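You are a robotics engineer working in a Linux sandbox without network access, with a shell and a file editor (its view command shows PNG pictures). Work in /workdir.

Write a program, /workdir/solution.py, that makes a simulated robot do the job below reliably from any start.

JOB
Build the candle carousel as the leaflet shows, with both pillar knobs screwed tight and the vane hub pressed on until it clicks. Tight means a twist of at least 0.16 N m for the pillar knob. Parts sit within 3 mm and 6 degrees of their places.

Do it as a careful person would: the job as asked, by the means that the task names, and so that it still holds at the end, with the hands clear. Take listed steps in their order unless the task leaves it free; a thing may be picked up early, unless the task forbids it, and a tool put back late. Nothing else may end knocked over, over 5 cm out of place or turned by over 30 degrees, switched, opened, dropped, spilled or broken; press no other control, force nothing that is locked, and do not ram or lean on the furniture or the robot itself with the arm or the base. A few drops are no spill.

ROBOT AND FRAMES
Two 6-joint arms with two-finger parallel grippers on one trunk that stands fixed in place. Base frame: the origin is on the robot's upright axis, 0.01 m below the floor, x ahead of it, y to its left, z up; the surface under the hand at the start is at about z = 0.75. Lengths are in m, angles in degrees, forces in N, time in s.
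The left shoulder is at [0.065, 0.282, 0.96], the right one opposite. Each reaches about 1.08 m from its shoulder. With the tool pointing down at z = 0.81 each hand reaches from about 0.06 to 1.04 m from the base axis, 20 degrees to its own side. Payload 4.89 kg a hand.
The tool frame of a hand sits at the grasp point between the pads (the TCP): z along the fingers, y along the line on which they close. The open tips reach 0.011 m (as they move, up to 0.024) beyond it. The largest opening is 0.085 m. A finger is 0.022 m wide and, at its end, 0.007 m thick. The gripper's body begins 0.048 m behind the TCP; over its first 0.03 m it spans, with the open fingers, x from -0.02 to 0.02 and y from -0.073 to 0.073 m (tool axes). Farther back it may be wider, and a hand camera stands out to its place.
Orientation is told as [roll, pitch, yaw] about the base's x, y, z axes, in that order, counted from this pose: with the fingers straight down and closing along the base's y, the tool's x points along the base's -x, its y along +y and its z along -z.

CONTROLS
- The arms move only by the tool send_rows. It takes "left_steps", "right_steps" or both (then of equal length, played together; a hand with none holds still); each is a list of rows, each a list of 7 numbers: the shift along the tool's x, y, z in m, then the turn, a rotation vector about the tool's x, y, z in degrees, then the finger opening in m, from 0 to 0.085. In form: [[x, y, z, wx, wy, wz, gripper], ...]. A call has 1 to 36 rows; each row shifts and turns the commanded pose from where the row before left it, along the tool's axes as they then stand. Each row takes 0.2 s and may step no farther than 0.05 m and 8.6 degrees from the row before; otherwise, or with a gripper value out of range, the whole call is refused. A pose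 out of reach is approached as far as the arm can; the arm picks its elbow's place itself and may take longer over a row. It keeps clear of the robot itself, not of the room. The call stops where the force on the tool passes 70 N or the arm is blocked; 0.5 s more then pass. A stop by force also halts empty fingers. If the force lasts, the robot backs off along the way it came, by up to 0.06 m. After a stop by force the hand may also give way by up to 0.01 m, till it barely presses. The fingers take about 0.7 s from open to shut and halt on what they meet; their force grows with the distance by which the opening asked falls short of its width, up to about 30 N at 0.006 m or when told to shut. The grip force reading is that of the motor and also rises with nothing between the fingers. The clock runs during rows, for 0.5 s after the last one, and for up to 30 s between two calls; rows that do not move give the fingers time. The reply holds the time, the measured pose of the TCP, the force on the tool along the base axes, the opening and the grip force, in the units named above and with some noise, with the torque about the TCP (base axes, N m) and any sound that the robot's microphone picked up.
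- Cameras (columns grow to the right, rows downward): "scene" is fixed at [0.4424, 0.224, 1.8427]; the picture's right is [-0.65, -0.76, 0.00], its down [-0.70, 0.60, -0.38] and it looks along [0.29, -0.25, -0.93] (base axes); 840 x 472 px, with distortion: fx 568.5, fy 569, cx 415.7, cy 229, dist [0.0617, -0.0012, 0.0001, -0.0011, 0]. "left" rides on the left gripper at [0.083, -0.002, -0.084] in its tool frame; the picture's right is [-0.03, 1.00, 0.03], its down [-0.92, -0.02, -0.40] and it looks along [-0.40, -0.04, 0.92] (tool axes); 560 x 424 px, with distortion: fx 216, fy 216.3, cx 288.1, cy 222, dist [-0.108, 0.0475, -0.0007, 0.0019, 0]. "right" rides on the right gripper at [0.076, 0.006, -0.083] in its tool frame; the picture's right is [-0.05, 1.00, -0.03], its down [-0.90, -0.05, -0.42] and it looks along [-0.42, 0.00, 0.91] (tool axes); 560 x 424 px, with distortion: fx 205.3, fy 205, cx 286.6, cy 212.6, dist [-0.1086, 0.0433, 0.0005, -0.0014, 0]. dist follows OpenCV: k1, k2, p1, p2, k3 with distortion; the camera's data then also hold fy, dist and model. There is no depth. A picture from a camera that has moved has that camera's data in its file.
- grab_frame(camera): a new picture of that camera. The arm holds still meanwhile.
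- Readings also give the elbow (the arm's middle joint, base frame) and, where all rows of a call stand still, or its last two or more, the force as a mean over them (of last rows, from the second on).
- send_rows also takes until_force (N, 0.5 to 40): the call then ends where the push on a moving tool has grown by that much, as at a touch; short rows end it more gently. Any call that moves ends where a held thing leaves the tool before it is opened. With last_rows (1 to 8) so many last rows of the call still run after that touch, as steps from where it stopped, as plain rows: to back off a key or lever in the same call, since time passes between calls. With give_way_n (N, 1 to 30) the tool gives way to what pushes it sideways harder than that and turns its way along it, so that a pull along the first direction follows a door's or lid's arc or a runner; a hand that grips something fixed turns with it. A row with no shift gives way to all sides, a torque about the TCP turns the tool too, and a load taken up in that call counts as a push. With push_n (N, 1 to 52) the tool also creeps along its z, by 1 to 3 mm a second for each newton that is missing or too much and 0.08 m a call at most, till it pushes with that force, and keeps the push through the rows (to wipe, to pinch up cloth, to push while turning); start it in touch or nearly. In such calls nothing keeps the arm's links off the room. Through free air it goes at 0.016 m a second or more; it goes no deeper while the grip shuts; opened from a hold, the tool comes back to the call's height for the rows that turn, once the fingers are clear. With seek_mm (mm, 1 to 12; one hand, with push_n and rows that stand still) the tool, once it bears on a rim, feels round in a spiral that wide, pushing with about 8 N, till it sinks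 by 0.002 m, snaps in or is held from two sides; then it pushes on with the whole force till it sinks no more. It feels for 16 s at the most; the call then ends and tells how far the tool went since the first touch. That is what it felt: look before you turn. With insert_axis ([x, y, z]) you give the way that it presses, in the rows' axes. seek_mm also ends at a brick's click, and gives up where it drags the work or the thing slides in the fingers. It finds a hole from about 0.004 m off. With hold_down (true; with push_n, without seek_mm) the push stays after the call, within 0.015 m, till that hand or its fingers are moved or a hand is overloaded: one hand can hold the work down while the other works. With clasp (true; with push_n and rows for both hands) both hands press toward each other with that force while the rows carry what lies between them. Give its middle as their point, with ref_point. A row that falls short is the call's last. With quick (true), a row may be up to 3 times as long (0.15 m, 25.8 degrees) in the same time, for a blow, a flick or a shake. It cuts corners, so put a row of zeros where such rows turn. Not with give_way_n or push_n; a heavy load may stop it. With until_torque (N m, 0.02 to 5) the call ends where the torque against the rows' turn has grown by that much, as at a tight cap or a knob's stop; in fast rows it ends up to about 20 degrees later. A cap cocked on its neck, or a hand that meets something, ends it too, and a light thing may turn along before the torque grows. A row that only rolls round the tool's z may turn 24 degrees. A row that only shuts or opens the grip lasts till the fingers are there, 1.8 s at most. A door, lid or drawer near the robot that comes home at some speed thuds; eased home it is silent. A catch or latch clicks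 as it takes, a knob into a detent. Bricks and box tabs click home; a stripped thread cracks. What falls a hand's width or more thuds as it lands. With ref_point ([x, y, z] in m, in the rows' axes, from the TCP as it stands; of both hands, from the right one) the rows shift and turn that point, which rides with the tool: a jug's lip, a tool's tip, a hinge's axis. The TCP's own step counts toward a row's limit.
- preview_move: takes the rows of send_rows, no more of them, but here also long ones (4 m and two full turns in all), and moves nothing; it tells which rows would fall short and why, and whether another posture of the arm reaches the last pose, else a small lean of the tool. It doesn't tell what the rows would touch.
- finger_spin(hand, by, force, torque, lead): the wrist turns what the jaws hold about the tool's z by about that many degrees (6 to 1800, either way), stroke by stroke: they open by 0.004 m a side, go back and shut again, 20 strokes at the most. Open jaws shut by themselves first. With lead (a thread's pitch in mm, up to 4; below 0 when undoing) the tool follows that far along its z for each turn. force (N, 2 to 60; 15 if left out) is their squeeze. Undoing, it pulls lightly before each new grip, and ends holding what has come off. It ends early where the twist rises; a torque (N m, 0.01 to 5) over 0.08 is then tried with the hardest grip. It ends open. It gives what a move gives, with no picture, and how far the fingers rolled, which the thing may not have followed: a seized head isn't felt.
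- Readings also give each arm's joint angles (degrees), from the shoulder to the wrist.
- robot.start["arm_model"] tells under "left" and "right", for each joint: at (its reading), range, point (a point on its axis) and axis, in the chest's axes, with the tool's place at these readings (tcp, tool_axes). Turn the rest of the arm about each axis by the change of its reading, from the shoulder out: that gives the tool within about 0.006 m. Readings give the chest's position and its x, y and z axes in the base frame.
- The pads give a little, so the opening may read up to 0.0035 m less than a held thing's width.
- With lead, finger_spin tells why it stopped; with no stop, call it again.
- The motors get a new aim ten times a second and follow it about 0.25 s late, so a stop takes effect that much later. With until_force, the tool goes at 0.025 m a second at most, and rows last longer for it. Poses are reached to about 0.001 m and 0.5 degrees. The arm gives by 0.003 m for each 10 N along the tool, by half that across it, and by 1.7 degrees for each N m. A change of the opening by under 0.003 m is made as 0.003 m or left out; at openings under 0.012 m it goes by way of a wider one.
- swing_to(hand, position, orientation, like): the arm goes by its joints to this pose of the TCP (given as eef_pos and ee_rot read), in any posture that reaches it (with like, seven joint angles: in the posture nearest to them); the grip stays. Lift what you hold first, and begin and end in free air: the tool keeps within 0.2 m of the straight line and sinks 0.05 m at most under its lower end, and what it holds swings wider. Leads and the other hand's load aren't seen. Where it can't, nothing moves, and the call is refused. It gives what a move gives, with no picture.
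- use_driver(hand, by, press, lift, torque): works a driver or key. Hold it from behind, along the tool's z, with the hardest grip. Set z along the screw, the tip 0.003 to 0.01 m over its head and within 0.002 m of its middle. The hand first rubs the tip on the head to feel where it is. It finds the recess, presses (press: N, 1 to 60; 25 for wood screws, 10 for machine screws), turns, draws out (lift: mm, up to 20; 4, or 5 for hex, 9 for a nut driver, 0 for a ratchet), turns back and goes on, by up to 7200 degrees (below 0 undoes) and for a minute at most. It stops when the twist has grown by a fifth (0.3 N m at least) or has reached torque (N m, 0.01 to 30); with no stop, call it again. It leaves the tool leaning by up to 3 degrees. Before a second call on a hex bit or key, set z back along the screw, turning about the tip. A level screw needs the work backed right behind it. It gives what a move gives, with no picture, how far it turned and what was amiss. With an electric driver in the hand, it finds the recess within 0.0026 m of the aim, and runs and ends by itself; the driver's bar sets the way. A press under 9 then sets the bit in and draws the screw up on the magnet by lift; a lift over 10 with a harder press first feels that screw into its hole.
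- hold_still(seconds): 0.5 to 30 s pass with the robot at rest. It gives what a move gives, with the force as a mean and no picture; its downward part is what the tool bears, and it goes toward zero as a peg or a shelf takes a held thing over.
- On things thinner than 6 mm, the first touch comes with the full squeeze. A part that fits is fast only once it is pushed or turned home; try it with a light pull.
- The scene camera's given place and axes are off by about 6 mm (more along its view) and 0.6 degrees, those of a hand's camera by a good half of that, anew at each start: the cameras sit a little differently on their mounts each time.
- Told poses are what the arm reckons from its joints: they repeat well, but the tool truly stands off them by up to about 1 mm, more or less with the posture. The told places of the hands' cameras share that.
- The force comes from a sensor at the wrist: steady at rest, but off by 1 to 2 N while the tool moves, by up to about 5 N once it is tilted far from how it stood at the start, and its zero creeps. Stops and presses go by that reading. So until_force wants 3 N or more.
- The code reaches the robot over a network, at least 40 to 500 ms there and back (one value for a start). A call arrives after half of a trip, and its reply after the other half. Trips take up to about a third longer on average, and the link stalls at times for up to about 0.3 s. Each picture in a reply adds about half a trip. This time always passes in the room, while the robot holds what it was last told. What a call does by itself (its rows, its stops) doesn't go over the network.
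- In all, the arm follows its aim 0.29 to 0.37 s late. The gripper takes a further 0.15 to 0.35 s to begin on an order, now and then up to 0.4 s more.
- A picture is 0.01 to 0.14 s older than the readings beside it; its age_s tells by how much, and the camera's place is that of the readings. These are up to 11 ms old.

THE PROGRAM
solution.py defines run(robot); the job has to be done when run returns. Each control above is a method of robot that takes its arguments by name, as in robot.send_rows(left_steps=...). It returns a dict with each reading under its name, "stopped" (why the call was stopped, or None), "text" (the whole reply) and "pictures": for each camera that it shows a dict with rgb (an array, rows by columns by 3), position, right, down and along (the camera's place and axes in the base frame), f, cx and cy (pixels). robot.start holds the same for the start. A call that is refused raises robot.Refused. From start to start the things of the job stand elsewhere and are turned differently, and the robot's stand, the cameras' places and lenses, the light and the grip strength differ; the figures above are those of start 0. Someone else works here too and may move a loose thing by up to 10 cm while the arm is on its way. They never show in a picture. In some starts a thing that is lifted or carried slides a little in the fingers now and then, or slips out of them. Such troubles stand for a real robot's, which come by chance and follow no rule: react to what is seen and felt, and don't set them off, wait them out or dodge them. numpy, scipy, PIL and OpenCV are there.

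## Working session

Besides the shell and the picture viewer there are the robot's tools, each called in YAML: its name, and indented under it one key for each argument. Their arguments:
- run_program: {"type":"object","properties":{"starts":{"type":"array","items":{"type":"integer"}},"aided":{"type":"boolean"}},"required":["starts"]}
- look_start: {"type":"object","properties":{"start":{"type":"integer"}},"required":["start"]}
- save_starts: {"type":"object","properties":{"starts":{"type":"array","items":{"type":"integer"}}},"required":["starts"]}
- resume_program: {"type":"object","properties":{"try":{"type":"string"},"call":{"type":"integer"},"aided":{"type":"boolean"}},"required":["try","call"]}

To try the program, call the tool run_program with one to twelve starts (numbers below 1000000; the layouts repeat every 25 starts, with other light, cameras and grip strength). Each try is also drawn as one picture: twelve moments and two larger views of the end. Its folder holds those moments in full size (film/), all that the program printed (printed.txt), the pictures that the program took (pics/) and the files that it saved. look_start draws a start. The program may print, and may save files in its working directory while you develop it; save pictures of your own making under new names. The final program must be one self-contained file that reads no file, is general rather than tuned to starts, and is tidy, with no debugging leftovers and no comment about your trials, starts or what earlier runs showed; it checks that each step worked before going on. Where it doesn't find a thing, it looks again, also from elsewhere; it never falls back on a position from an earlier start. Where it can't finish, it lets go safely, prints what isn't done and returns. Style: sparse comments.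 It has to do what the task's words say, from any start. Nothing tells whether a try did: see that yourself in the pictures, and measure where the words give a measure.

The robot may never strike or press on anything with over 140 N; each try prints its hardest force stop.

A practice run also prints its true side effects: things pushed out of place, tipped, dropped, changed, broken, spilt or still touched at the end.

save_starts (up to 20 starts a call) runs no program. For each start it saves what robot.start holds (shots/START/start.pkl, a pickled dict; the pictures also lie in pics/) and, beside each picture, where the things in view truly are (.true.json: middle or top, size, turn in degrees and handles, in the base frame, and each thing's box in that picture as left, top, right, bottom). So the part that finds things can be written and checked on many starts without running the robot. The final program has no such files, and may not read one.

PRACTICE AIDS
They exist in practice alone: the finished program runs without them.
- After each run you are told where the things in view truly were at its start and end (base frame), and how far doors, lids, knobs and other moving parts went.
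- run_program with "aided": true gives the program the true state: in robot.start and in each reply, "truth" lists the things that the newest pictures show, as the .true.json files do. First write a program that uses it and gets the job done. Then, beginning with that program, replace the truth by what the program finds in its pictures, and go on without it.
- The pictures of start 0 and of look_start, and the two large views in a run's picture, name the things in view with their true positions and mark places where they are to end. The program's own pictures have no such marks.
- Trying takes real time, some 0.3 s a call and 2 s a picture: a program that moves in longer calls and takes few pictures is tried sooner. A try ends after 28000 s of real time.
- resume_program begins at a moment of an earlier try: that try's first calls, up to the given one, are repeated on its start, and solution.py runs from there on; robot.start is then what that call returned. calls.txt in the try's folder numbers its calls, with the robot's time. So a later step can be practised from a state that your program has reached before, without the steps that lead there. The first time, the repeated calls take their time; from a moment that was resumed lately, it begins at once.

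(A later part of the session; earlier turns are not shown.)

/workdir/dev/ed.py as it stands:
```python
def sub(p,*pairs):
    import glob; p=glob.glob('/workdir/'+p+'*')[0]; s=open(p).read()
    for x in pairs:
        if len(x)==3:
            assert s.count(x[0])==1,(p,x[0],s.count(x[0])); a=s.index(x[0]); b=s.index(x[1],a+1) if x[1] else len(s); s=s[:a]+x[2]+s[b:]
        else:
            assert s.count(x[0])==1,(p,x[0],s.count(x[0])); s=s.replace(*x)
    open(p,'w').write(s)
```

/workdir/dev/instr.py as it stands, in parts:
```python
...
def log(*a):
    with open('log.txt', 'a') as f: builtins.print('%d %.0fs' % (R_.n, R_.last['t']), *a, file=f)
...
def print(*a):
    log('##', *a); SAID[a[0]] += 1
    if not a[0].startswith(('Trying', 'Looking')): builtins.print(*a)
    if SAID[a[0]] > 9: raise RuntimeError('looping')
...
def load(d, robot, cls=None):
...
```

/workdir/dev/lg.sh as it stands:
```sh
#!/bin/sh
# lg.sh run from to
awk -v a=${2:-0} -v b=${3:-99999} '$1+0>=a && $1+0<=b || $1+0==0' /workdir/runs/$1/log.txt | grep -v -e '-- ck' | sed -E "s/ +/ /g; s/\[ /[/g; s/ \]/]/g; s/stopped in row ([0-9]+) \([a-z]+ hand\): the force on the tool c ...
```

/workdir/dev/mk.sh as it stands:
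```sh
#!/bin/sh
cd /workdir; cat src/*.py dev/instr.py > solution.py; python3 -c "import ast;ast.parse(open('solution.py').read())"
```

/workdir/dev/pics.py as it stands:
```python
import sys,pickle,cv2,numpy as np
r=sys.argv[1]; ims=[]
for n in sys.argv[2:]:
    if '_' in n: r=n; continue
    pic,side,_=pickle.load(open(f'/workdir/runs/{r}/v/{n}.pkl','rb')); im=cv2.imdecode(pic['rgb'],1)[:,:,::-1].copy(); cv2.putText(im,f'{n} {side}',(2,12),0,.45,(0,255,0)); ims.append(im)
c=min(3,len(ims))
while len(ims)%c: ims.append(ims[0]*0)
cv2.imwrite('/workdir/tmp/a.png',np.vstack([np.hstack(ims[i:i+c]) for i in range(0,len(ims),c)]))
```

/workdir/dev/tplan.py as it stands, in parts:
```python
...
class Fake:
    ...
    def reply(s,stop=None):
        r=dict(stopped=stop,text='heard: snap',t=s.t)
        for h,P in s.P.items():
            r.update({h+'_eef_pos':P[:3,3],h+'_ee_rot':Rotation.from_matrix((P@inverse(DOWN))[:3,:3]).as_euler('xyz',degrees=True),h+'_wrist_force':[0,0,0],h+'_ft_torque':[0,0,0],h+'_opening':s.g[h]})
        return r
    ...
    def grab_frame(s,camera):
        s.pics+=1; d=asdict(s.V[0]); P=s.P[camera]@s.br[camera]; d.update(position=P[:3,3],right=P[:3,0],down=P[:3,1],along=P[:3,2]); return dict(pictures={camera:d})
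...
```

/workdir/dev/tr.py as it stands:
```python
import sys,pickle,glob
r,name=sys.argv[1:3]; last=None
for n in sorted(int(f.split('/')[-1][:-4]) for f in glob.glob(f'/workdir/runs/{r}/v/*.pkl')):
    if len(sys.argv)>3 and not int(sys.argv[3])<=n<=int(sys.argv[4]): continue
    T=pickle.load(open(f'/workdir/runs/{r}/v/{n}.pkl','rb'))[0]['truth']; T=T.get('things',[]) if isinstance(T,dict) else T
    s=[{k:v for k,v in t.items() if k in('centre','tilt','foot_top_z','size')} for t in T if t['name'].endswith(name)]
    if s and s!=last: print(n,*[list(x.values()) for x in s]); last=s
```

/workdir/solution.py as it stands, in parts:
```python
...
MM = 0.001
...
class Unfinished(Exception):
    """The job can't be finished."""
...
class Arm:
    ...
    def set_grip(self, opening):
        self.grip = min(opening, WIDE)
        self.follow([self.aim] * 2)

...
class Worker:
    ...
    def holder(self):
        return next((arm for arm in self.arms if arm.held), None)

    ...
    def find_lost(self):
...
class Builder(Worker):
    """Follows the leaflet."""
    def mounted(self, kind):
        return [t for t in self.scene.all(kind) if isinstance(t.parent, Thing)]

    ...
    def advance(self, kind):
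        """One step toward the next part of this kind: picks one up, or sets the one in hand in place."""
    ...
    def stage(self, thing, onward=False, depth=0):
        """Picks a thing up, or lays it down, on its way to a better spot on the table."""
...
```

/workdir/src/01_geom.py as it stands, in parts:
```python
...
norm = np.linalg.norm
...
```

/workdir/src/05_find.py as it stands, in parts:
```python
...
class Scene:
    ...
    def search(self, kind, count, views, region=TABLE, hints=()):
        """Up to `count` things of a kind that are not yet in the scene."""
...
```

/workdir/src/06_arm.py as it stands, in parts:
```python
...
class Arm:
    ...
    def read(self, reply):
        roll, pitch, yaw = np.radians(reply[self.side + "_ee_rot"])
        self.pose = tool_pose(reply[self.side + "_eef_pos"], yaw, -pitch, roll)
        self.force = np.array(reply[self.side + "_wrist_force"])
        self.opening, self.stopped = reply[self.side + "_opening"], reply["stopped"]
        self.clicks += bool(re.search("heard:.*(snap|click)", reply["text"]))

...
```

```bash
cd /workdir && for r in runs/03[089]_*; do echo -n "$r: "; awk '/PICK/{k=$4} /  opening/{a[k]=a[k]" "$4} END{for(k in a) if(k=="tealight"||k=="tree"||k=="snowman"||k=="vane") printf "%s%s | ",k,a[k]; print ""}' $r/log.txt; done; sed -n 298,304p runs/039_start108/calls.txt | cut -c1-400
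```

```text
runs/030_start101: snowman 22.7 | vane 11.9 11.9 11.9 11.9 11.9 11.9 11.9 | tealight 37.3 37.3 37.3 37.3 | tree 24.3 24.0 | 
runs/030_start103: tealight 37.2 37.2 37.2 37.2 | 
runs/030_start107: tealight 37.7 37.1 37.7 | 
runs/030_start110: tealight 35.8 37.1 37.1 | 
runs/030_start114: snowman 23.1 | tealight 37.1 37.1 37.1 37.1 | tree 24.1 24.1 | 
runs/030_start116: snowman 22.4 | vane 12.1 12.4 12.1 12.1 12.1 16.8 12.1 16.8 12.4 | tealight 36.0 37.2 36.4 36.4 | tree 23.6 23.6 | 
runs/038_start103: snowman 22.8 | vane 12.5 12.2 12.2 12.2 16.7 12.2 12.2 14.1 12.2 | tealight 37.2 37.2 37.2 37.2 | tree 24.3 6.1 23.6 6.1 | 
runs/038_start104: snowman 22.4 | vane 12.0 12.0 12.0 12.0 12.0 12.0 | tealight 36.4 36.4 35.6 37.2 | tree 24.0 23.6 6.0 | 
runs/038_start110: snowman 22.7 | vane 12.2 12.2 12.2 14.1 12.2 12.5 12.2 12.5 12.5 12.5 | tealight 36.5 37.1 37.1 36.5 38.1 | tree 24.3 6.1 24.3 6.1 | 
runs/038_start112: snowman 22.7 | vane 12.3 12.0 12.0 12.0 12.0 12.0 12.0 12.0 12.3 | tealight 37.2 37.2 37.2 37.2 | tree 24.1 20.4 6.0 23.7 6.0 | 
runs/038_start114: snowman 23.1 | vane 11.9 11.9 11.9 11.9 11.9 16.8 11.9 | tealight 37.1 37.1 37.1 37.1 | tree 24.1 5.9 24.1 5.9 | 
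runs/038_start118: snowman 23.1 | tealight 36.4 36.0 36.8 36.8 36.0 35.2 36.4 36.4 | tree 24.1 23.7 6.0 23.7 6.0 | 
runs/039_start100: snowman 22.7 | vane 12.0 12.0 12.0 12.0 13.6 12.0 12.5 12.0 12.0 12.0 12.0 | tealight 37.1 37.1 37.1 37.1 | tree 24.3 6.1 23.7 6.1 | 
runs/039_start102: snowman 22.9 | vane 12.4 12.1 12.1 12.1 12.1 12.1 12.1 | tealight 37.2 37.2 37.2 36.9 | tree 23.9 5.9 23.6 6.5 | 
runs/039_start105: snowman 22.4 | vane 12.3 12.0 12.0 12.3 12.0 16.8 12.0 12.0 12.0 | tealight 37.2 37.5 37.2 37.2 | tree 24.1 5.9 24.4 5.9 | 
runs/039_start106: snowman 22.7 | vane 11.9 11.9 12.2 12.2 11.9 11.9 11.9 11.9 | tealight 37.1 37.1 37.4 37.4 | tree 24.5 6.1 24.5 6.1 | 
runs/039_start108: snowman 23.1 22.9 | vane 12.1 12.1 12.1 12.1 12.1 12.3 12.1 12.3 12.1 | tealight 0.0 35.6 37.2 36.7 35.2 33.7 33.2 | tree 23.5 5.9 23.5 5.9 | 
runs/039_start118: vane 12.0 | tealight 35.6 35.6 36.0 36.4 36.8 36.8 | 
298 454.8 s grab_frame
299 455.8 s send_rows
300 457.3 s send_rows
301 459.0 s send_rows
302 460.3 s send_rows
303 461.9 s send_rows
304 464.8 s send_rows
```

```bash
cd /workdir && python3 dev/tr.py 039_start118 turntable | cut -c1-120 | uniq -f1 | head -20; python3 dev/tr.py 039_start118 pillar | cut -c1-150 | uniq -f1 | head -12;  sh dev/lg.sh 039_start118 | grep -E "PICK|SET|##|found|MOUNT|thud|send" | cut -c1-170
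```

```text
6 [[1.107, -0.132, 0.812], [0.084, 0.084, 0.158], 0, [0.733, 0.891]]
305 [[1.166, -0.209, 0.802], [0.084, 0.084, 0.158], 27, [0.705, 0.9]]
310 [[1.142, -0.243, 0.754], [0.084, 0.084, 0.158], 0, [0.675, 0.833]]
315 [[1.119, -0.165, 0.751], [0.084, 0.084, 0.158], 6, [0.667, 0.836]]
317 [[1.136, -0.142, 0.754], [0.084, 0.084, 0.158], 0, [0.675, 0.833]]
321 [[1.119, -0.028, 0.754], [0.084, 0.084, 0.158], 0, [0.675, 0.833]]
323 [[1.121, -0.014, 0.759], [0.084, 0.084, 0.158], 0, [0.68, 0.839]]
325 [[1.276, -0.053, 0.73], [0.084, 0.084, 0.158], 9, [0.643, 0.817]]
327 [[1.276, -0.061, 0.73], [0.084, 0.084, 0.158], 9, [0.643, 0.817]]
329 [[1.279, -0.074, 0.73], [0.084, 0.084, 0.158], 9, [0.643, 0.817]]
331 [[1.281, -0.086, 0.73], [0.084, 0.084, 0.158], 8, [0.644, 0.816]]
333 [[1.285, -0.101, 0.73], [0.084, 0.084, 0.158], 9, [0.643, 0.817]]
335 [[1.288, -0.117, 0.732], [0.084, 0.084, 0.158], 9, [0.645, 0.818]]
337 [[1.289, -0.125, 0.73], [0.084, 0.084, 0.158], 9, [0.643, 0.817]]
339 [[1.293, -0.144, 0.73], [0.084, 0.084, 0.158], 9, [0.643, 0.817]]
342 [[1.299, -0.172, 0.73], [0.084, 0.084, 0.158], 9, [0.643, 0.817]]
344 [[1.301, -0.181, 0.73], [0.084, 0.084, 0.158], 9, [0.643, 0.817]]
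346 [[1.304, -0.197, 0.73], [0.084, 0.084, 0.158], 9, [0.643, 0.817]]
348 [[1.306, -0.209, 0.73], [0.084, 0.084, 0.158], 8, [0.643, 0.817]]
350 [[1.31, -0.224, 0.73], [0.084, 0.084, 0.158], 9, [0.643, 0.817]]
6 [[1.051, 0.0, 0.801], [0.024, 0.024, 0.112], 0, [0.745, 0.857]] [[1.061, -0.053, 0.801], [0.024, 0.024, 0.112], 0, [0.745, 0.857]]
323 [[1.051, 0.0, 0.801], [0.024, 0.024, 0.112], 0, [0.745, 0.857]] [[1.06, -0.053, 0.801], [0.024, 0.024, 0.112], 0, [0.745, 0.857]]
325 [[1.047, 0.0, 0.801], [0.024, 0.024, 0.112], 0, [0.745, 0.857]] [[1.058, -0.052, 0.801], [0.024, 0.024, 0.112], 0, [0.745, 0.857]]
42 send l {uf3} F [-.2 -.4 1] g20.0 z757.5 STOP13
43 PICK crossbar right [675.6 37.4 733.7] tool [0 0 98.6] cost 1.1 final
57 SET crossbar [864.8 -116.8 733.9]
61 send r {uf3.5} F [0 .7 .8] g24.1 z759.3 STOP10
64 PICK tealight left [727.9 90.6 733.9] tool [0 0 -14.8] cost .1 final
77 SET tealight [724.8 -66.8 733.9]
83 PICK tealight left [829.6 79.8 733.9] tool [0 0 -15.1] cost .1 final
93 SET tealight [684.8 193.2 733.9]
97 send l {uf3.5} F [-.4 -.5 1] g35.2 z764.6 STOP10
100 PICK hub right [866.3 -8.9 734.3] tool [0 -12 24.5] cost .1 
111 SET hub [834.8 -56.8 733.9]
113 send r {uf3.5} F [.4 .7 1.2] g14.0 z775.8 STOP10
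116 PICK vane left [701.7 232 744.7] tool [-34.8 -1.2 -27.2] cost 2.6 final
129 SET vane [843.3 392.4 744.8]
133 send l {uf3.5} F [-1.9 -2 1] g12.0 z766.0 STOP10
136 PICK base left [945.3 185.5 733.4] tool [0 -12 39.9] cost .2 final
151 SET base [754.8 73.2 733.9]
157 PICK tealight left [684.3 193.6 733.9] tool [0 0 -30] cost .9 final
172 MOUNT tealight tool [0 .3 -16.6]
190 send l {uf4.5} F [.4 -.5 .6] g35.6 z792.9 STOP8
195 PICK tealight right [724.7 -66.6 733.9] tool [0 0 45] cost 1.0 final
212 MOUNT tealight tool [0 .2 17.8]
230 PICK tealight right [913.8 -62.8 734] tool [0 -12 60.1] cost 1.0 final
242 MOUNT tealight tool [0 -12 -27.6]
261 send r {uf4.5} F [.7 .5 1] g36.8 z789.1 STOP9
265 PICK tealight left [757.4 -157 733.9] tool [0 -12 -75] cost 1.1 final
278 MOUNT tealight tool [0 -11.7 -57.3]
296 send l {uf4.5} F [.3 -1.1 .7] g36.8 z793.2 STOP7
301 PICK turntable right [1108.3 -132.5 733.9] tool [0 -55 16.4] cost 3.9 final
306 ## Trying again: something has been moved.
306 ## Looking for the turntable.
357 found turntable [1275.9 94 795] [-121.9 41.3 96.4] 
357 ## Stopped, as there is no way to grip the turntable. Not done: turntable, tree, snowman, pillar, crossbar, knob, hub, vane.
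```

```bash
cd /workdir && python3 dev/pics.py 039_start118 305 310 315 321 325 357; sed -n 300,326p runs/039_start118/calls.txt | tr '\n' ';'; echo; python3 dev/tr.py 030_start107 turntable | cut -c1-120 | uniq -f1 | head; sh dev/lg.sh 030_start107 | grep -A12 "PICK turntable" | cut -c1-170 | head -40
```

```text
300 496.6 s grab_frame;301 496.9 s grab_frame;302 498.9 s send_rows;303 500.9 s send_rows;304 503.9 s send_rows;305 504.1 s grab_frame;306 505.3 s send_rows;307 506.6 s send_rows;308 508.9 s send_rows;309 510.5 s send_rows;310 510.7 s grab_frame;311 512.3 s send_rows;312 514.1 s send_rows;313 519.7 s send_rows;314 520.7 s send_rows;315 520.9 s grab_frame;316 526.2 s send_rows;317 526.4 s grab_frame;318 533.4 s send_rows;319 538.6 s send_rows;320 543.1 s send_rows;321 543.3 s grab_frame;322 544.8 s send_rows;323 545.0 s grab_frame;324 556.4 s send_rows;325 556.6 s grab_frame;326 558.6 s send_rows;
6 [[0.857, -0.644, 0.817], [0.084, 0.084, 0.158], 0, [0.738, 0.896]]
142 [[0.819, -0.744, 0.82], [0.084, 0.084, 0.158], 15, [0.732, 0.909]]
147 [[0.808, -0.765, 0.757], [0.084, 0.084, 0.158], 0, [0.678, 0.836]]
151 [[0.773, -0.754, 0.759], [0.084, 0.084, 0.158], 0, [0.68, 0.838]]
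154 [[0.713, -0.732, 0.759], [0.084, 0.084, 0.158], 0, [0.68, 0.838]]
157 [[0.665, -0.72, 0.732], [0.084, 0.084, 0.158], 0, [0.653, 0.811]]Traceback (most recent call last):
  File "/workdir/dev/pics.py", line 5, in <module>
    pic,side,_=pickle.load(open(f'/workdir/runs/{r}/v/{n}.pkl','rb')); im=cv2.imdecode(pic['rgb'],1)[:,:,::-1].copy(); cv2.putText(im,f'{n} {side}',(2,12),0,.45,(0,255,0)); ims.append(im)
                           ~~~~^^^^^^^^^^^^^^^^^^^^^^^^^^^^^^^^^^^^^
FileNotFoundError: [Errno 2] No such file or directory: '/workdir/runs/039_start118/v/357.pkl'
```

View /workdir/tmp/a.png

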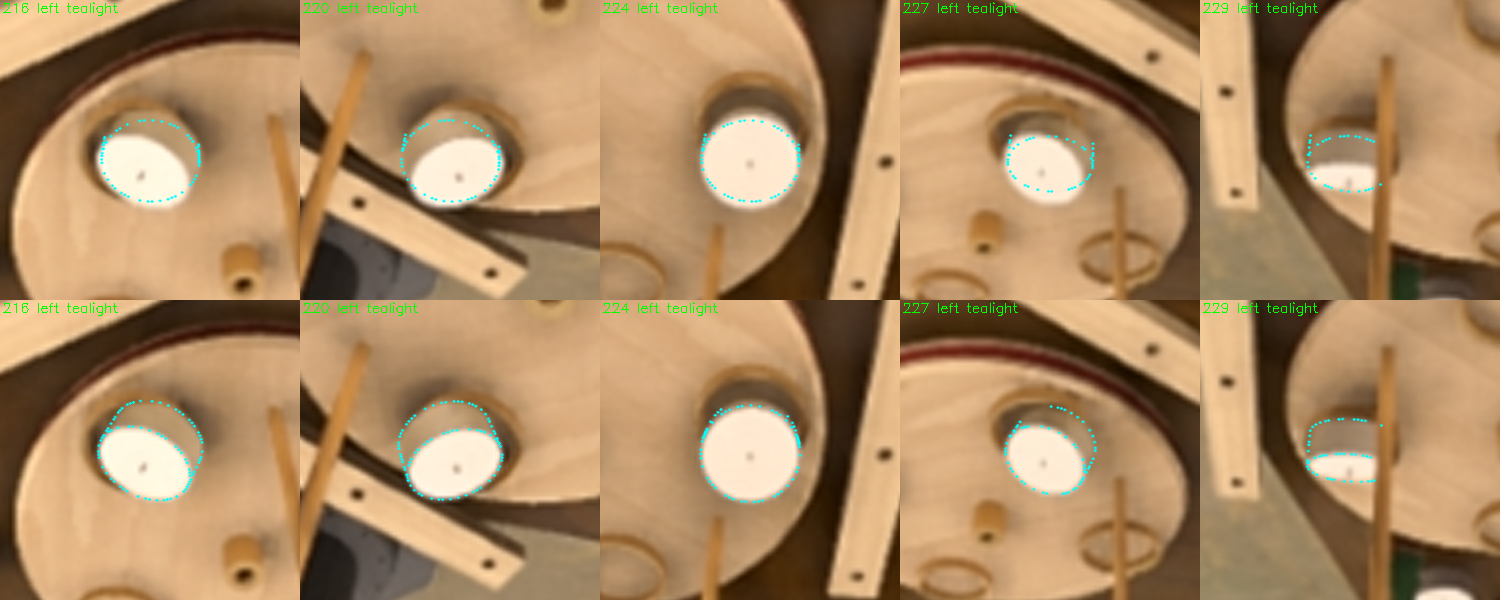

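```bash
cd /workdir && python3 dev/pics.py 039_start118 305 310 315 317 321 325;  sh dev/lg.sh 030_start107 120 160 | cut -c1-170 | grep -v trim
```

```text
123 m2 base .65 d[.4 -.5 0] err[.4 .2 -1.2] | tealight .79 d[-.1 0 1.1] r[.1 .3 0] 
129 m2 base .65 d[-.2 .7 0] err[.2 .9 -1.2] | tealight .77 d[0 -.2 -.5] r[-.1 .9 0] 
134 send r {uf4.5} F [.6 -.6 1.5] g37.7 STOP9
134 release at [904 -383.7 21.3] F [.6 -.6 1.5]
138 m2 base .71 d[.1 -.4 0] err[.3 .5 -1.2] | tealight .77 d[0 .3 -.9] r[1.4 1.9 -.1] 
138 PICK tealight right [772.5 -733.7 738.3] tool [0 0 -30.1] cost .9 final
142 confirm tealight False .02 moved [0 0 0] 
142 confirm turntable False .00 moved [0 0 0] 
142 confirm tealight False .02 moved [0 0 0] 
142 confirm knob True .81 moved [1 -1.8 0] -
143 send r {} F [.3 -.8 .8] g51.9 ['heard: thud']
143 ## Trying again: something has been moved.
143 ## Looking for the turntable.
```

View /workdir/tmp/a.png

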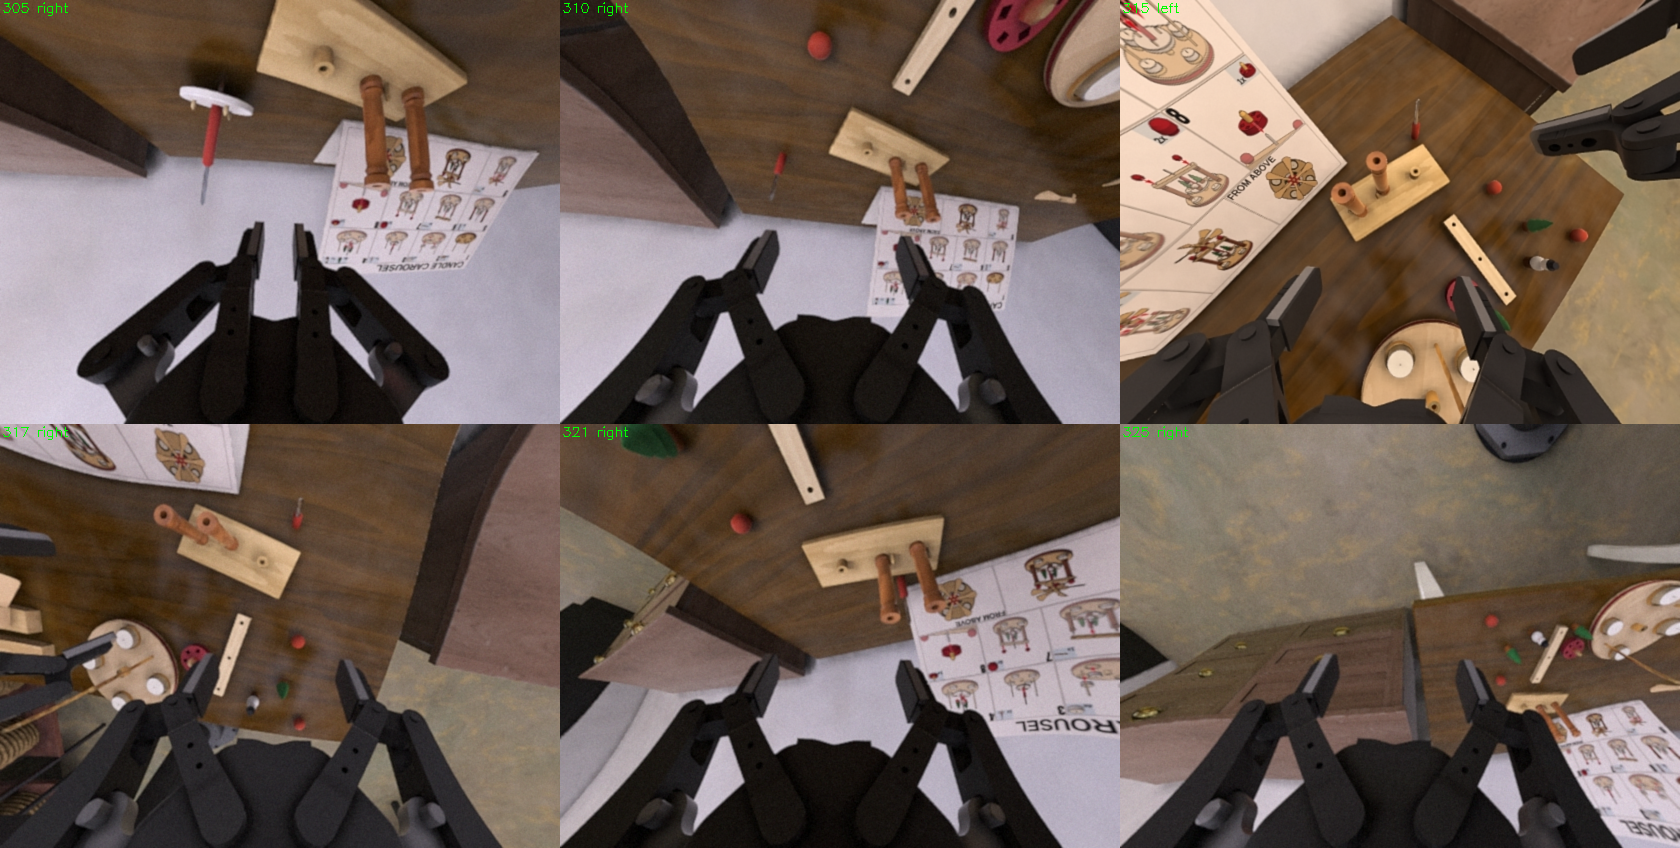

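```bash
cd /workdir && ls dev/x*.py; for r in 034 035 036 037; do echo == $r; diff <(sed -n '/dev instrumentation/,$p' runs/${r}_start107/solution.py | sed -n '/import resource/,$p') /dev/null | cut -c1-220 | head -24; tail -n 12 runs/${r}_start107/log.txt | cut -c1-200; done
```

```text
dev/x1.py
dev/x2.py
dev/x3.py
== 034
1,10d0
<     import resource; log('END cpu%.0f mem%.0f' % (time.process_time(), resource.getrusage(0).ru_maxrss / 1e3))
< 
< def _b(s):
<     r, l = s.arms; r.grip = .052
<     def tell():
<         T = s.robot.r.grab_frame(camera='scene')['truth']; T = T.get('things', []) if isinstance(T, dict) else T
<         print(r.pose[:3, 3] * 1e3, [(t['name'][-5:], t['centre'], t['tilt']) for t in T if t['name'] == 'turntable' or t['centre'][1] < -.7])
<     tell(); a, b, c = tool_pose((.901, -.384, .952), 9 * DEG), tool_pose((.773, -.734, .949), -30 * DEG), tool_pose((.773, -.734, .829), -30 * DEG)
<     s.go(r, [a]); tell(); s.go(r, [b]); tell(); s.look(r); s.go(r, [c]); tell(); s.look(r)
< Builder.build = _b; Builder.withdraw = lambda s: 0
138 277s resume /workdir/runs/030_start107/ck/138.pkl 0.0005811865258054117
138 277s ## [ 901.6 -383.9  851.9] [('table', [0.857, -0.644, 0.817], 0)]
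139 280s ## [ 902.  -383.7  951.8] [('table', [0.857, -0.644, 0.817], 0)]
140 284s ## [ 773.5 -734.   949.1] [('table', [0.822, -0.747, 0.813], 24)]
142 288s     send r {} F [ 0.4 -0.3  1. ] g51.9  ['heard: thud']
142 288s ## [ 774.  -733.7  828.8] [('table', [0.806, -0.746, 0.763], 0)]
143 288s ## The carousel is built.
143 288s END cpu1 mem108
== 035
1,11d0
<     import resource; log('END cpu%.0f mem%.0f' % (time.process_time(), resource.getrusage(0).ru_maxrss / 1e3))
< 
< def _b(s):
<     r, l = s.arms; r.grip = .052
<     def tell():
<         T = s.robot.r.grab_frame(camera='scene')['truth']; T = T.get('things', []) if isinstance(T, dict) else T
<         print(r.pose[:3, 3] * 1e3, [(t['name'][-5:], t['centre'], t['tilt']) for t in T if t['name'] == 'turntable' or t['centre'][1] < -.7])
<     tell(); a, b, c = tool_pose((.901, -.384, .952), 9 * DEG), tool_pose((.773, -.734, .949), -30 * DEG), tool_pose((.773, -.734, .829), -30 * DEG)
<     s.go(r, [a])
<     for p in r.glide(a, b)[3:]: r.follow([p]); tell(); print(r.force, r.opening); s.look(r)
< Builder.build = _b; Builder.withdraw = lambda s: 0
138 277s resume /workdir/runs/030_start107/ck/138.pkl 0.0006146362971528637
138 277s ## [ 901.6 -383.9  851.9] [('table', [0.857, -0.644, 0.817], 0)]
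140 280s ## Stopped, as row 1 steps farther than a row can; nothing moved. Not done: tealight, turntable, tree, snowman, pillar, crossbar, knob, hub, vane.
140 280s END cpu1 mem108
== 036
1,11d0
<     import resource; log('END cpu%.0f mem%.0f' % (time.process_time(), resource.getrusage(0).ru_maxrss / 1e3))
< 
< def _b(s):
<     r, l = s.arms; r.grip = .052
<     def tell():
<         T = s.robot.r.grab_frame(camera='scene')['truth']; T = T.get('things', []) if isinstance(T, dict) else T
<         print(r.pose[:3, 3] * 1e3, [(t['name'][-5:], t['centre'], t['tilt']) for t in T if t['name'] == 'turntable' or t['centre'][1] < -.7])
<     tell(); a, b, c = tool_pose((.901, -.384, .952), 9 * DEG), tool_pose((.773, -.734, .949), -30 * DEG), tool_pose((.773, -.734, .829), -30 * DEG)
<     s.go(r, [a])
<     for p in r.glide(a, b)[3:]: s.go(r, [p]); tell(); print(r.force, r.opening); s.look(r)
< Builder.build = _b; Builder.withdraw = lambda s: 0
144 289s ## [ 846.6 -604.5  950.8] [('table', [0.827, -0.753, 0.808], 29)]
144 289s ## [ 0.8 -0.2  0.4] 0.0519
146 292s ## [ 830.9 -639.   950.9] [('table', [0.813, -0.726, 0.791], 0)]
146 292s ## [ 0.2 -0.3  0.6] 0.0519
148 296s ## [ 813.6 -671.4  950.6] [('table', [0.854, -0.749, 0.758], 3)]
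148 296s ## [ 0.2 -0.2  0.2] 0.0519
150 299s ## [ 793.9 -703.3  949.1] [('table', [0.867, -0.764, 0.758], 0)]
150 299s ## [ 0.5 -0.6  0.3] 0.0519
152 302s ## [ 774.3 -733.1  949. ] [('table', [0.88, -0.751, 0.759], 0)]
152 302s ## [ 0.4 -0.6  0.9] 0.0519
153 302s ## The carousel is built.
153 302s END cpu1 mem108
== 037
1,35d0
<     import resource; log('END cpu%.0f mem%.0f' % (time.process_time(), resource.getrusage(0).ru_maxrss / 1e3))
< 
< def _b(s):
<     s.survey()
<     rnd = np.random.default_rng(int(abs(s.the('base').place[0]) * 1e5))
<     osg = Arm.set_grip
<     st = {}
<     def sg(a, o):
<         if o == 0 and st:
<             d = inverse(st['t'].pose @ st['m'].hold) @ a.pose
<             st['d'] = apply(d, st['m'].grasp.pad) - st['m'].grasp.pad; st['F'] = a.force
<         osg(a, o)
<         if o == 0 and st: st['o'] = a.opening; s.look(a); st['n'] = R_.n
<     Arm.set_grip = sg
<     done = 0
<     for k in range(200):
<         vs = [t for t in s.scene.all('vane') if lean(t.pose) > 20 * DEG]
<         if not vs or done >= 14: break
<         t = vs[rnd.integers(len(vs))]; arm = s.arms[rnd.integers(2)]
<         G = [g for g in grasps('vane', arm) if g.final]; g = G[rnd.integers(len(G))]
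<         s.start_afresh()
<         c = s.space(t).cost(arm, t.pose @ g.pose, g, t.sunk, 6)
<         if c > 6: continue
430 947s Looking for the vane.
444 980s found vane [849.6 159.1 749.6] [-36.5   9.1 176.5] err[-0.4  0.   0.7] tilt 37.5/35
444 980s PICK vane left [910.4 -95.8 750.7] tool [-37.3 -19.5  -7.8] cost 0.8 final
447 988s   confirm vane True 0.80 moved [0.2 0.9 0. ] err[-1.3  2.1  1.9] tilt 36.4/35
450 994s   confirm vane True 0.76 moved [-0.4  0.5  0. ] err[-1.7  2.5  1.9] tilt 36.4/35
458 1007s   opening 11.9 of 11.8
458 1007s   release at [910.3 -94.4  13.2] F [-1.7  2.3  0.8]
460 1011s -- ck cpu23
460 1011s Looking for the vane.
471 1037s found vane [910.8 -94.9 750.7] [-34.6   8.9 -29. ] err[-1.   1.3  2. ] tilt 35.6/35
471 1037s The carousel is built.
471 1037s END cpu23 mem612
```

```bash
cd /workdir && cat > dev/moved.py <<'E'
import glob,re,sys,pickle,numpy as np
for f in sorted(glob.glob('/workdir/runs/*/log.txt')):
    L=open(f).read().split('\n'); out=[]; npick=0
    if not any(a in f for a in sys.argv[1:]): continue
    for i,l in enumerate(L):
        npick+='PICK' in l
        m=re.search(r'found (\w+) \[([^\]]*)\]',l)
        if m:
            n=[int(x.split()[0]) for x in L[:i] if '-- ck' in x][-1]
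            d=pickle.load(open(f.replace('log.txt',f'ck/{n}.pkl'),'rb')); p=np.array(m[2].split(),float)/1e3
            c=[np.linalg.norm((t['local'][:3,3]-p)[:2]) for t in d['T'] if t['lost'] and t['kind']==m[1]]
            why=[x for x in L[:i] if 'Trying' in x or 'MOUNT' in x][-1]
            out.append(f"{npick}:{m[1]} {min(c or [9])*1e3:.0f}mm{' slip' if 'slipped' in why else ''}")
    print(f.split('/')[-2],npick,'picks;',', '.join(out))
E
python3 dev/moved.py 027 030 037 038 039
```

```text
027_start102 14 picks; 1:crossbar 7mm slip, 7:pillar 1mm, 8:pillar 2mm
027_start114 20 picks; 7:pillar 0mm, 8:pillar 0mm, 9:pillar 0mm, 10:pillar 1mm, 11:pillar 0mm, 12:pillar 0mm, 13:pillar 0mm, 14:pillar 0mm
030_start101 24 picks; 18:vane 0mm, 23:vane 0mm
030_start103 7 picks; 6:pillar 0mm
030_start107 4 picks; 
030_start110 3 picks; 1:base 1mm
030_start114 14 picks; 2:tealight 81mm, 6:vane 0mm
030_start116 36 picks; 1:base 1mm, 2:crossbar 0mm, 3:tealight 74mm, 16:vane 5mm, 17:vane 1mm, 18:vane 5mm, 19:vane 1mm, 20:vane 6mm, 22:vane 3mm, 23:vane 5mm, 24:vane 3mm, 25:vane 3mm, 26:vane 1mm, 27:vane 3mm, 28:vane 2mmTraceback (most recent call last):
  File "/workdir/dev/moved.py", line 12, in <module>
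    why=[x for x in L[:i] if 'Trying' in x or 'MOUNT' in x][-1]
        ~~~~~~~~~~~~~~~~~~~~~~~~~~~~~~~~~~~~~~~~~~~~~~~~~~~^^^^
IndexError: list index out of range
```

```bash
cd /workdir && sed -i "s/why=\[x for x in L\[:i\] if 'Trying' in x or 'MOUNT' in x\]\[-1\]/why=(['']+[x for x in L[:i] if 'Trying' in x or 'MOUNT' in x])[-1]/" dev/moved.py && python3 dev/moved.py 038 039; head -12 runs/036_start107/log.txt | cut -c1-150
```

```text
038_start103 24 picks; 
038_start104 24 picks; 10:snowman 1mm
038_start110 24 picks; 22:vane 2mm
038_start112 26 picks; 21:vane 4mm, 22:vane 6mm, 25:vane 0mm
038_start114 23 picks; 4:tealight 95mm
038_start118 21 picks; 1:crossbar 10mm slip, 2:tealight 91mm, 8:tealight 7mm slip, 12:tealight 7mm, 15:turntable 22mm slip
039_start100 27 picks; 23:vane 2mm, 24:vane 3mm, 26:vane 54mm slip
039_start102 23 picks; 
039_start105 26 picks; 24:vane 4mm
039_start106 29 picks; 3:tealight 77mm, 8:turntable 18mm slip, 13:pillar 1mm, 15:pillar 1mm, 27:vane 0mm
039_start108 35 picks; 2:snowman 1mm, 3:tealight 0mm, 5:tealight 84mm, 8:vane 0mm, 12:snowman 0mm, 13:snowman 0mm, 14:vane 0mm, 15:tree 0mm, 18:vane 0mm, 22:vane 0mm, 22:vane 0mm
039_start118 11 picks; 11:turntable 282mm
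138 277s resume /workdir/runs/030_start107/ck/138.pkl 0.0006146362971528637
138 277s ## [ 901.6 -383.9  851.9] [('table', [0.857, -0.644, 0.817], 0)]
140 283s ## [ 872.6 -533.9  951.6] [('table', [0.857, -0.644, 0.817], 0)]
140 283s ## [0.4 0.  0.2] 0.0519
142 286s ## [ 860.5 -570.7  951.6] [('table', [0.857, -0.644, 0.817], 0)]
142 286s ## [ 0.5 -1.   0.1] 0.0519
144 289s ## [ 846.6 -604.5  950.8] [('table', [0.827, -0.753, 0.808], 29)]
144 289s ## [ 0.8 -0.2  0.4] 0.0519
146 292s ## [ 830.9 -639.   950.9] [('table', [0.813, -0.726, 0.791], 0)]
146 292s ## [ 0.2 -0.3  0.6] 0.0519
148 296s ## [ 813.6 -671.4  950.6] [('table', [0.854, -0.749, 0.758], 3)]
148 296s ## [ 0.2 -0.2  0.2] 0.0519
```

```bash
cd /workdir && grep -E "PICK (turntable|tealight)|MOUNT turntable" runs/039_start108/log.txt runs/039_start102/log.txt | cut -c1-110; cat > dev/x4.py <<'E'

def tell(s, name):
    T = s.robot.r.grab_frame(camera='scene')['truth']; T = T.get('things', []) if isinstance(T, dict) else T
    return [(t['centre'], t['tilt']) for t in T if t['name'].endswith(name)]
def _b(s):
    s.stage(s.holder().held, onward=True)
    for k in range(3):
        builtins.print(tell(s, 'turntable')); s.robot.r.hold_still(seconds=5)
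    for k in range(4):
        try:
            s.find_lost()
            if not s.mounted('turntable'): s.advance('turntable')
        except Trouble as t: builtins.print(t)
    builtins.print(tell(s, 'turntable'))
Builder.build = _b; Builder.withdraw = lambda s: 0
E
sh dev/mk.sh; cat dev/x4.py >> solution.py
```

```text
runs/039_start108/log.txt:115 202s PICK tealight right [ 858.1 -225.1  743.9] tool [ 0.  -0.  14.3] cost 0.9 f
runs/039_start108/log.txt:142 242s PICK tealight right [ 879.1 -143.7  743.7] tool [ 0.  0. 15.] cost 0.9 fina
runs/039_start108/log.txt:174 286s PICK tealight right [ 728.8 -274.5  744.1] tool [ 0. -0.  0.] cost 0.9 fina
runs/039_start108/log.txt:202 317s PICK tealight left [779.9 -54.5 768.3] tool [  1.4  -8.9 -36. ] cost 1.2 fi
runs/039_start108/log.txt:224 354s PICK tealight left [779.3 -53.3 768.3] tool [  1.4  -8.9 -36. ] cost 1.2 fi
runs/039_start108/log.txt:259 396s PICK tealight right [ 788.5 -294.2  744. ] tool [ 0.  -0.   0.2] cost 1.2 f
runs/039_start108/log.txt:290 443s PICK tealight right [ 847.1 -360.7  743.9] tool [  0.  -25.    0.2] cost 1.
runs/039_start108/log.txt:334 513s PICK tealight left [861.7  12.7 765. ] tool [ -0.2 -14.1 -80.9] cost 2.1 fi
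runs/039_start108/log.txt:352 542s PICK tealight left [862.9  12.5 765. ] tool [ -0.2 -14.1 -80.9] cost 2.1 fi
runs/039_start108/log.txt:400 604s PICK turntable right [ 984.9 -173.4  744. ] tool [ -0.  -25.    0.4] cost 0
runs/039_start108/log.txt:412 622s MOUNT turntable tool [ -0.  -24.9  24.1]
runs/039_start102/log.txt:81 140s PICK tealight right [ 690.8 -305.1  736.5] tool [0.  0.  0.1] cost 0.9 final
runs/039_start102/log.txt:109 176s PICK tealight right [ 766.7 -456.3  736.5] tool [ -0.   -0.  -14.7] cost 0.
runs/039_start102/log.txt:138 212s PICK tealight right [ 879.7 -515.3  736.5] tool [ -0.    0.  -15.1] cost 1.
runs/039_start102/log.txt:171 251s PICK tealight right [ 692.1 -548.6  736.6] tool [  0.   25.  -30.3] cost 2.
runs/039_start102/log.txt:206 300s PICK turntable right [1067.3 -400.1  736.8] tool [  0.  -35.   -5.9] cost 0
runs/039_start102/log.txt:221 320s MOUNT turntable tool [  0.  -34.7  25.8]
```

```bash
cd /workdir && cat > tmp/e.py <<'E'
import sys; sys.path.insert(0,'/workdir/dev')
from ed import sub
sub('src/06',
("""        self.opening, self.stopped = reply[self.side + "_opening"], reply["stopped"]
""","""        self.opening, self.stopped = reply[self.side + "_opening"], reply["stopped"]
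        self.gripping = self.opening > 2.5 * MM and reply[self.side + "_grasp_force"] > 2
"""),
("if self.held and self.opening < 2.5 * MM:","if self.held and not self.gripping:"))
sub('src/08',
("""RACK_LEEWAY = 40 * MM
""","""RACK_LEEWAY = 40 * MM
# A tealight's foil cup gives way under the full squeeze.
NARROWEST = {"tealight": 36 * MM}
"""),
("""        arm.set_grip(0)
        if not -6 * MM < arm.opening - grasp.width < (2 if grasp.final else 6) * MM or arm.opening < 2.5 * MM:
""","""        arm.set_grip(NARROWEST.get(thing.kind, 0))
        if not (arm.gripping and -6 * MM < arm.opening - grasp.width < (2 if grasp.final else 6) * MM):
"""))
sub('dev/instr',
("""old(s, o); o or log('  opening %.1f' % (s.opening / MM))""","""old(s, o); o not in (0, 36 * MM) or log('  opening %.1f' % (s.opening / MM), 'force', R_.last[s.side + '_grasp_force'])"""),
("""'F', arm.force); return""","""'F', arm.force, 'g%.1f' % (arm.opening / MM), R_.last[arm.side + '_grasp_force']); return"""))
E
python3 tmp/e.py; cat > dev/x5.py <<'E'

_adv = Builder.advance
def _a(s, kind):
    if kind != 'tealight': raise Unfinished('enough')
    return _adv(s, kind)
Builder.advance = _a; Builder.withdraw = lambda s: 0
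E
sh dev/mk.sh; cat dev/x5.py >> solution.py
```

```text
(no output)
```

resume_program:
  try: "039_start108"
  call: 142
  aided: true

```text
start 108: the program ran to its end; ended at 242 s after 0 calls; force stops 0; side effects: none; picture: runs/040_start108/film.png
truly, at the start (base frame, m): carousel base middle [0.845, 0.046, 0.821], turned 2.0 degrees; turntable middle [0.986, -0.173, 0.822], turned 91.0 degrees; snowman middle [0.684, 0.057, 0.773], turned 27.0 degrees; fir tree middle [0.833, -0.145, 0.773], turned -146.0 degrees; fir tree middle [0.681, -0.217, 0.773], turned -127.0 degrees; pillar middle [1.053, -0.048, 0.811], turned 169.0 degrees; pillar middle [1.081, -0.112, 0.811], turned -180.0 degrees; crossbar middle [0.646, -0.028, 0.749], turned -66.0 degrees; vane middle [0.578, 0.285, 0.749], turned -87.0 degrees; vane middle [0.688, 0.469, 0.749], turned 154.0 degrees; vane middle [0.693, 0.184, 0.765], turned 16.0 degrees; vane middle [0.853, 0.45, 0.749], turned 77.0 degrees; vane middle [0.705, 0.318, 0.749], turned 56.0 degrees; vane middle [0.867, 0.227, 0.765], turned 15.0 degrees; cream tealight middle [0.73, -0.275, 0.751], turned 32.0 degrees; cream tealight middle [0.859, -0.225, 0.751], turned -13.0 degrees
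truly, at the end (base frame, m): carousel base middle [0.788, 0.019, 0.821], turned -50.0 degrees; turntable middle [0.986, -0.173, 0.822], turned 91.0 degrees; snowman middle [0.608, 0.099, 0.773], turned 42.0 degrees; fir tree middle [0.833, -0.145, 0.773], turned -146.0 degrees; fir tree middle [0.681, -0.217, 0.773], turned -127.0 degrees; pillar middle [1.053, -0.048, 0.811], turned 169.0 degrees; pillar middle [1.081, -0.112, 0.811], turned -180.0 degrees; crossbar middle [0.646, -0.028, 0.749], turned -66.0 degrees; vane middle [0.578, 0.285, 0.749], turned -87.0 degrees; vane middle [0.688, 0.469, 0.749], turned 154.0 degrees; vane middle [0.693, 0.184, 0.765], turned 16.0 degrees; vane middle [0.853, 0.45, 0.749], turned 77.0 degrees; vane middle [0.705, 0.318, 0.749], turned 56.0 degrees; vane middle [0.867, 0.227, 0.765], turned 15.0 degrees; cream tealight middle [0.73, -0.275, 0.751], turned 32.0 degrees; cream tealight middle [0.879, -0.144, 0.751], turned -13.0 degrees
Stopped, as enough. Not done: tree, snowman, pillar, crossbar, knob, hub, vane.
```

```bash
cd /workdir && sh dev/lg.sh 040_start108 | grep -v -e trim -e confirm | cut -c1-190; sh dev/mk.sh; cat dev/x4.py >> solution.py
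```

```text
292 resume /workdir/runs/038_start110/ck/292.pkl .1953326763356414
292 ## Stopped, as enough. Not done: tree, snowman, pillar, crossbar, knob, hub, vane.
292 END cpu1 mem108
```

resume_program:
  try: "039_start102"
  call: 221
  aided: true

```text
start 102: the program ran to its end; ended at 389 s after 48 calls; force stops 0; side effects: none; picture: runs/041_start102/film.png
truly, at the start (base frame, m): carousel base middle [0.891, -0.053, 0.814], turned -64.0 degrees; turntable middle [1.067, -0.399, 0.815], turned 69.0 degrees; snowman middle [0.901, -0.377, 0.766], turned -177.0 degrees; fir tree middle [0.899, -0.261, 0.766], turned 158.0 degrees; fir tree middle [0.753, -0.358, 0.766], turned -54.0 degrees; pillar middle [1.011, -0.234, 0.804], turned -152.0 degrees; pillar middle [1.019, -0.295, 0.804], turned -46.0 degrees; crossbar middle [0.72, -0.005, 0.742], turned -62.0 degrees; vane middle [0.763, 0.379, 0.742], turned -79.0 degrees; vane middle [0.811, 0.231, 0.742], turned 105.0 degrees; vane middle [0.853, 0.408, 0.742], turned 39.0 degrees; vane middle [0.907, 0.269, 0.758], turned 17.0 degrees; vane middle [0.928, 0.2, 0.758], turned 16.0 degrees; vane middle [0.948, 0.131, 0.758], turned 17.0 degrees; cream tealight middle [0.692, -0.548, 0.744], turned -98.0 degrees; cream tealight middle [0.767, -0.456, 0.744], turned 19.0 degrees
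truly, at the end (base frame, m): carousel base middle [0.804, 0.002, 0.814], turned -64.0 degrees; turntable middle [0.804, 0.002, 0.837], turned 139.0 degrees; snowman middle [0.901, -0.377, 0.766], turned -177.0 degrees; fir tree middle [0.899, -0.261, 0.766], turned 158.0 degrees; fir tree middle [0.753, -0.358, 0.766], turned -54.0 degrees; pillar middle [1.011, -0.234, 0.804], turned -152.0 degrees; pillar middle [1.019, -0.295, 0.804], turned -46.0 degrees; crossbar middle [0.723, -0.118, 0.742], turned -30.0 degrees; vane middle [0.763, 0.379, 0.742], turned -79.0 degrees; vane middle [0.811, 0.231, 0.742], turned 105.0 degrees; vane middle [0.853, 0.408, 0.742], turned 39.0 degrees; vane middle [0.907, 0.269, 0.758], turned 17.0 degrees; vane middle [0.928, 0.2, 0.758], turned 16.0 degrees; vane middle [0.948, 0.131, 0.758], turned 17.0 degrees; cream tealight middle [0.829, 0.073, 0.766], turned -131.0 degrees; cream tealight middle [0.779, -0.069, 0.766], turned 90.0 degrees
[([0.711, -0.484, 0.805], 29)]
[([0.711, -0.484, 0.805], 29)]
[([0.711, -0.484, 0.805], 29)]
[([0.804, 0.002, 0.837], 0)]
The carousel is built.
```

```bash
cd /workdir && rm -rf runs/040_start108/ck; sh dev/mk.sh; cat dev/x5.py >> solution.py
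```

```text
(no output)
```

resume_program:
  try: "039_start108"
  call: 129
  aided: true

```text
start 108: the program ran to its end; ended at 750 s after 378 calls; force stops 0; side effects: none; picture: runs/042_start108/film.png
truly, at the start (base frame, m): carousel base middle [0.845, 0.046, 0.821], turned 2.0 degrees; turntable middle [0.986, -0.173, 0.822], turned 91.0 degrees; snowman middle [0.684, 0.057, 0.773], turned 27.0 degrees; fir tree middle [0.833, -0.145, 0.773], turned -146.0 degrees; fir tree middle [0.681, -0.217, 0.773], turned -127.0 degrees; pillar middle [1.053, -0.048, 0.811], turned 169.0 degrees; pillar middle [1.081, -0.112, 0.811], turned -180.0 degrees; crossbar middle [0.646, -0.028, 0.749], turned -66.0 degrees; vane middle [0.578, 0.285, 0.749], turned -87.0 degrees; vane middle [0.688, 0.469, 0.749], turned 154.0 degrees; vane middle [0.693, 0.184, 0.765], turned 16.0 degrees; vane middle [0.853, 0.45, 0.749], turned 77.0 degrees; vane middle [0.705, 0.318, 0.749], turned 56.0 degrees; vane middle [0.867, 0.227, 0.765], turned 15.0 degrees; cream tealight middle [0.73, -0.275, 0.751], turned 32.0 degrees; cream tealight middle [0.859, -0.225, 0.751], turned -13.0 degrees
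truly, at the end (base frame, m): carousel base middle [0.788, 0.019, 0.821], turned -50.0 degrees; turntable middle [0.986, -0.173, 0.822], turned 91.0 degrees; snowman middle [0.608, 0.099, 0.773], turned 42.0 degrees; fir tree middle [0.833, -0.145, 0.773], turned -146.0 degrees; fir tree middle [0.681, -0.217, 0.773], turned -127.0 degrees; pillar middle [1.053, -0.048, 0.811], turned 169.0 degrees; pillar middle [1.081, -0.112, 0.811], turned -180.0 degrees; crossbar middle [0.646, -0.028, 0.749], turned -66.0 degrees; vane middle [0.578, 0.285, 0.749], turned -87.0 degrees; vane middle [0.688, 0.469, 0.749], turned 154.0 degrees; vane middle [0.693, 0.184, 0.765], turned 16.0 degrees; vane middle [0.853, 0.45, 0.749], turned 77.0 degrees; vane middle [0.705, 0.318, 0.749], turned 56.0 degrees; vane middle [0.867, 0.227, 0.765], turned 15.0 degrees; cream tealight middle [0.782, -0.056, 0.773], turned 13.0 degrees; cream tealight middle [0.712, 0.025, 0.773], turned -18.0 degrees
Stopped, as enough. Not done: turntable, tree, snowman, pillar, crossbar, knob, hub, vane.
the tealight was not gripped properly x4; the tealight slipped out of the fingers x2; something has been moved x3;
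```

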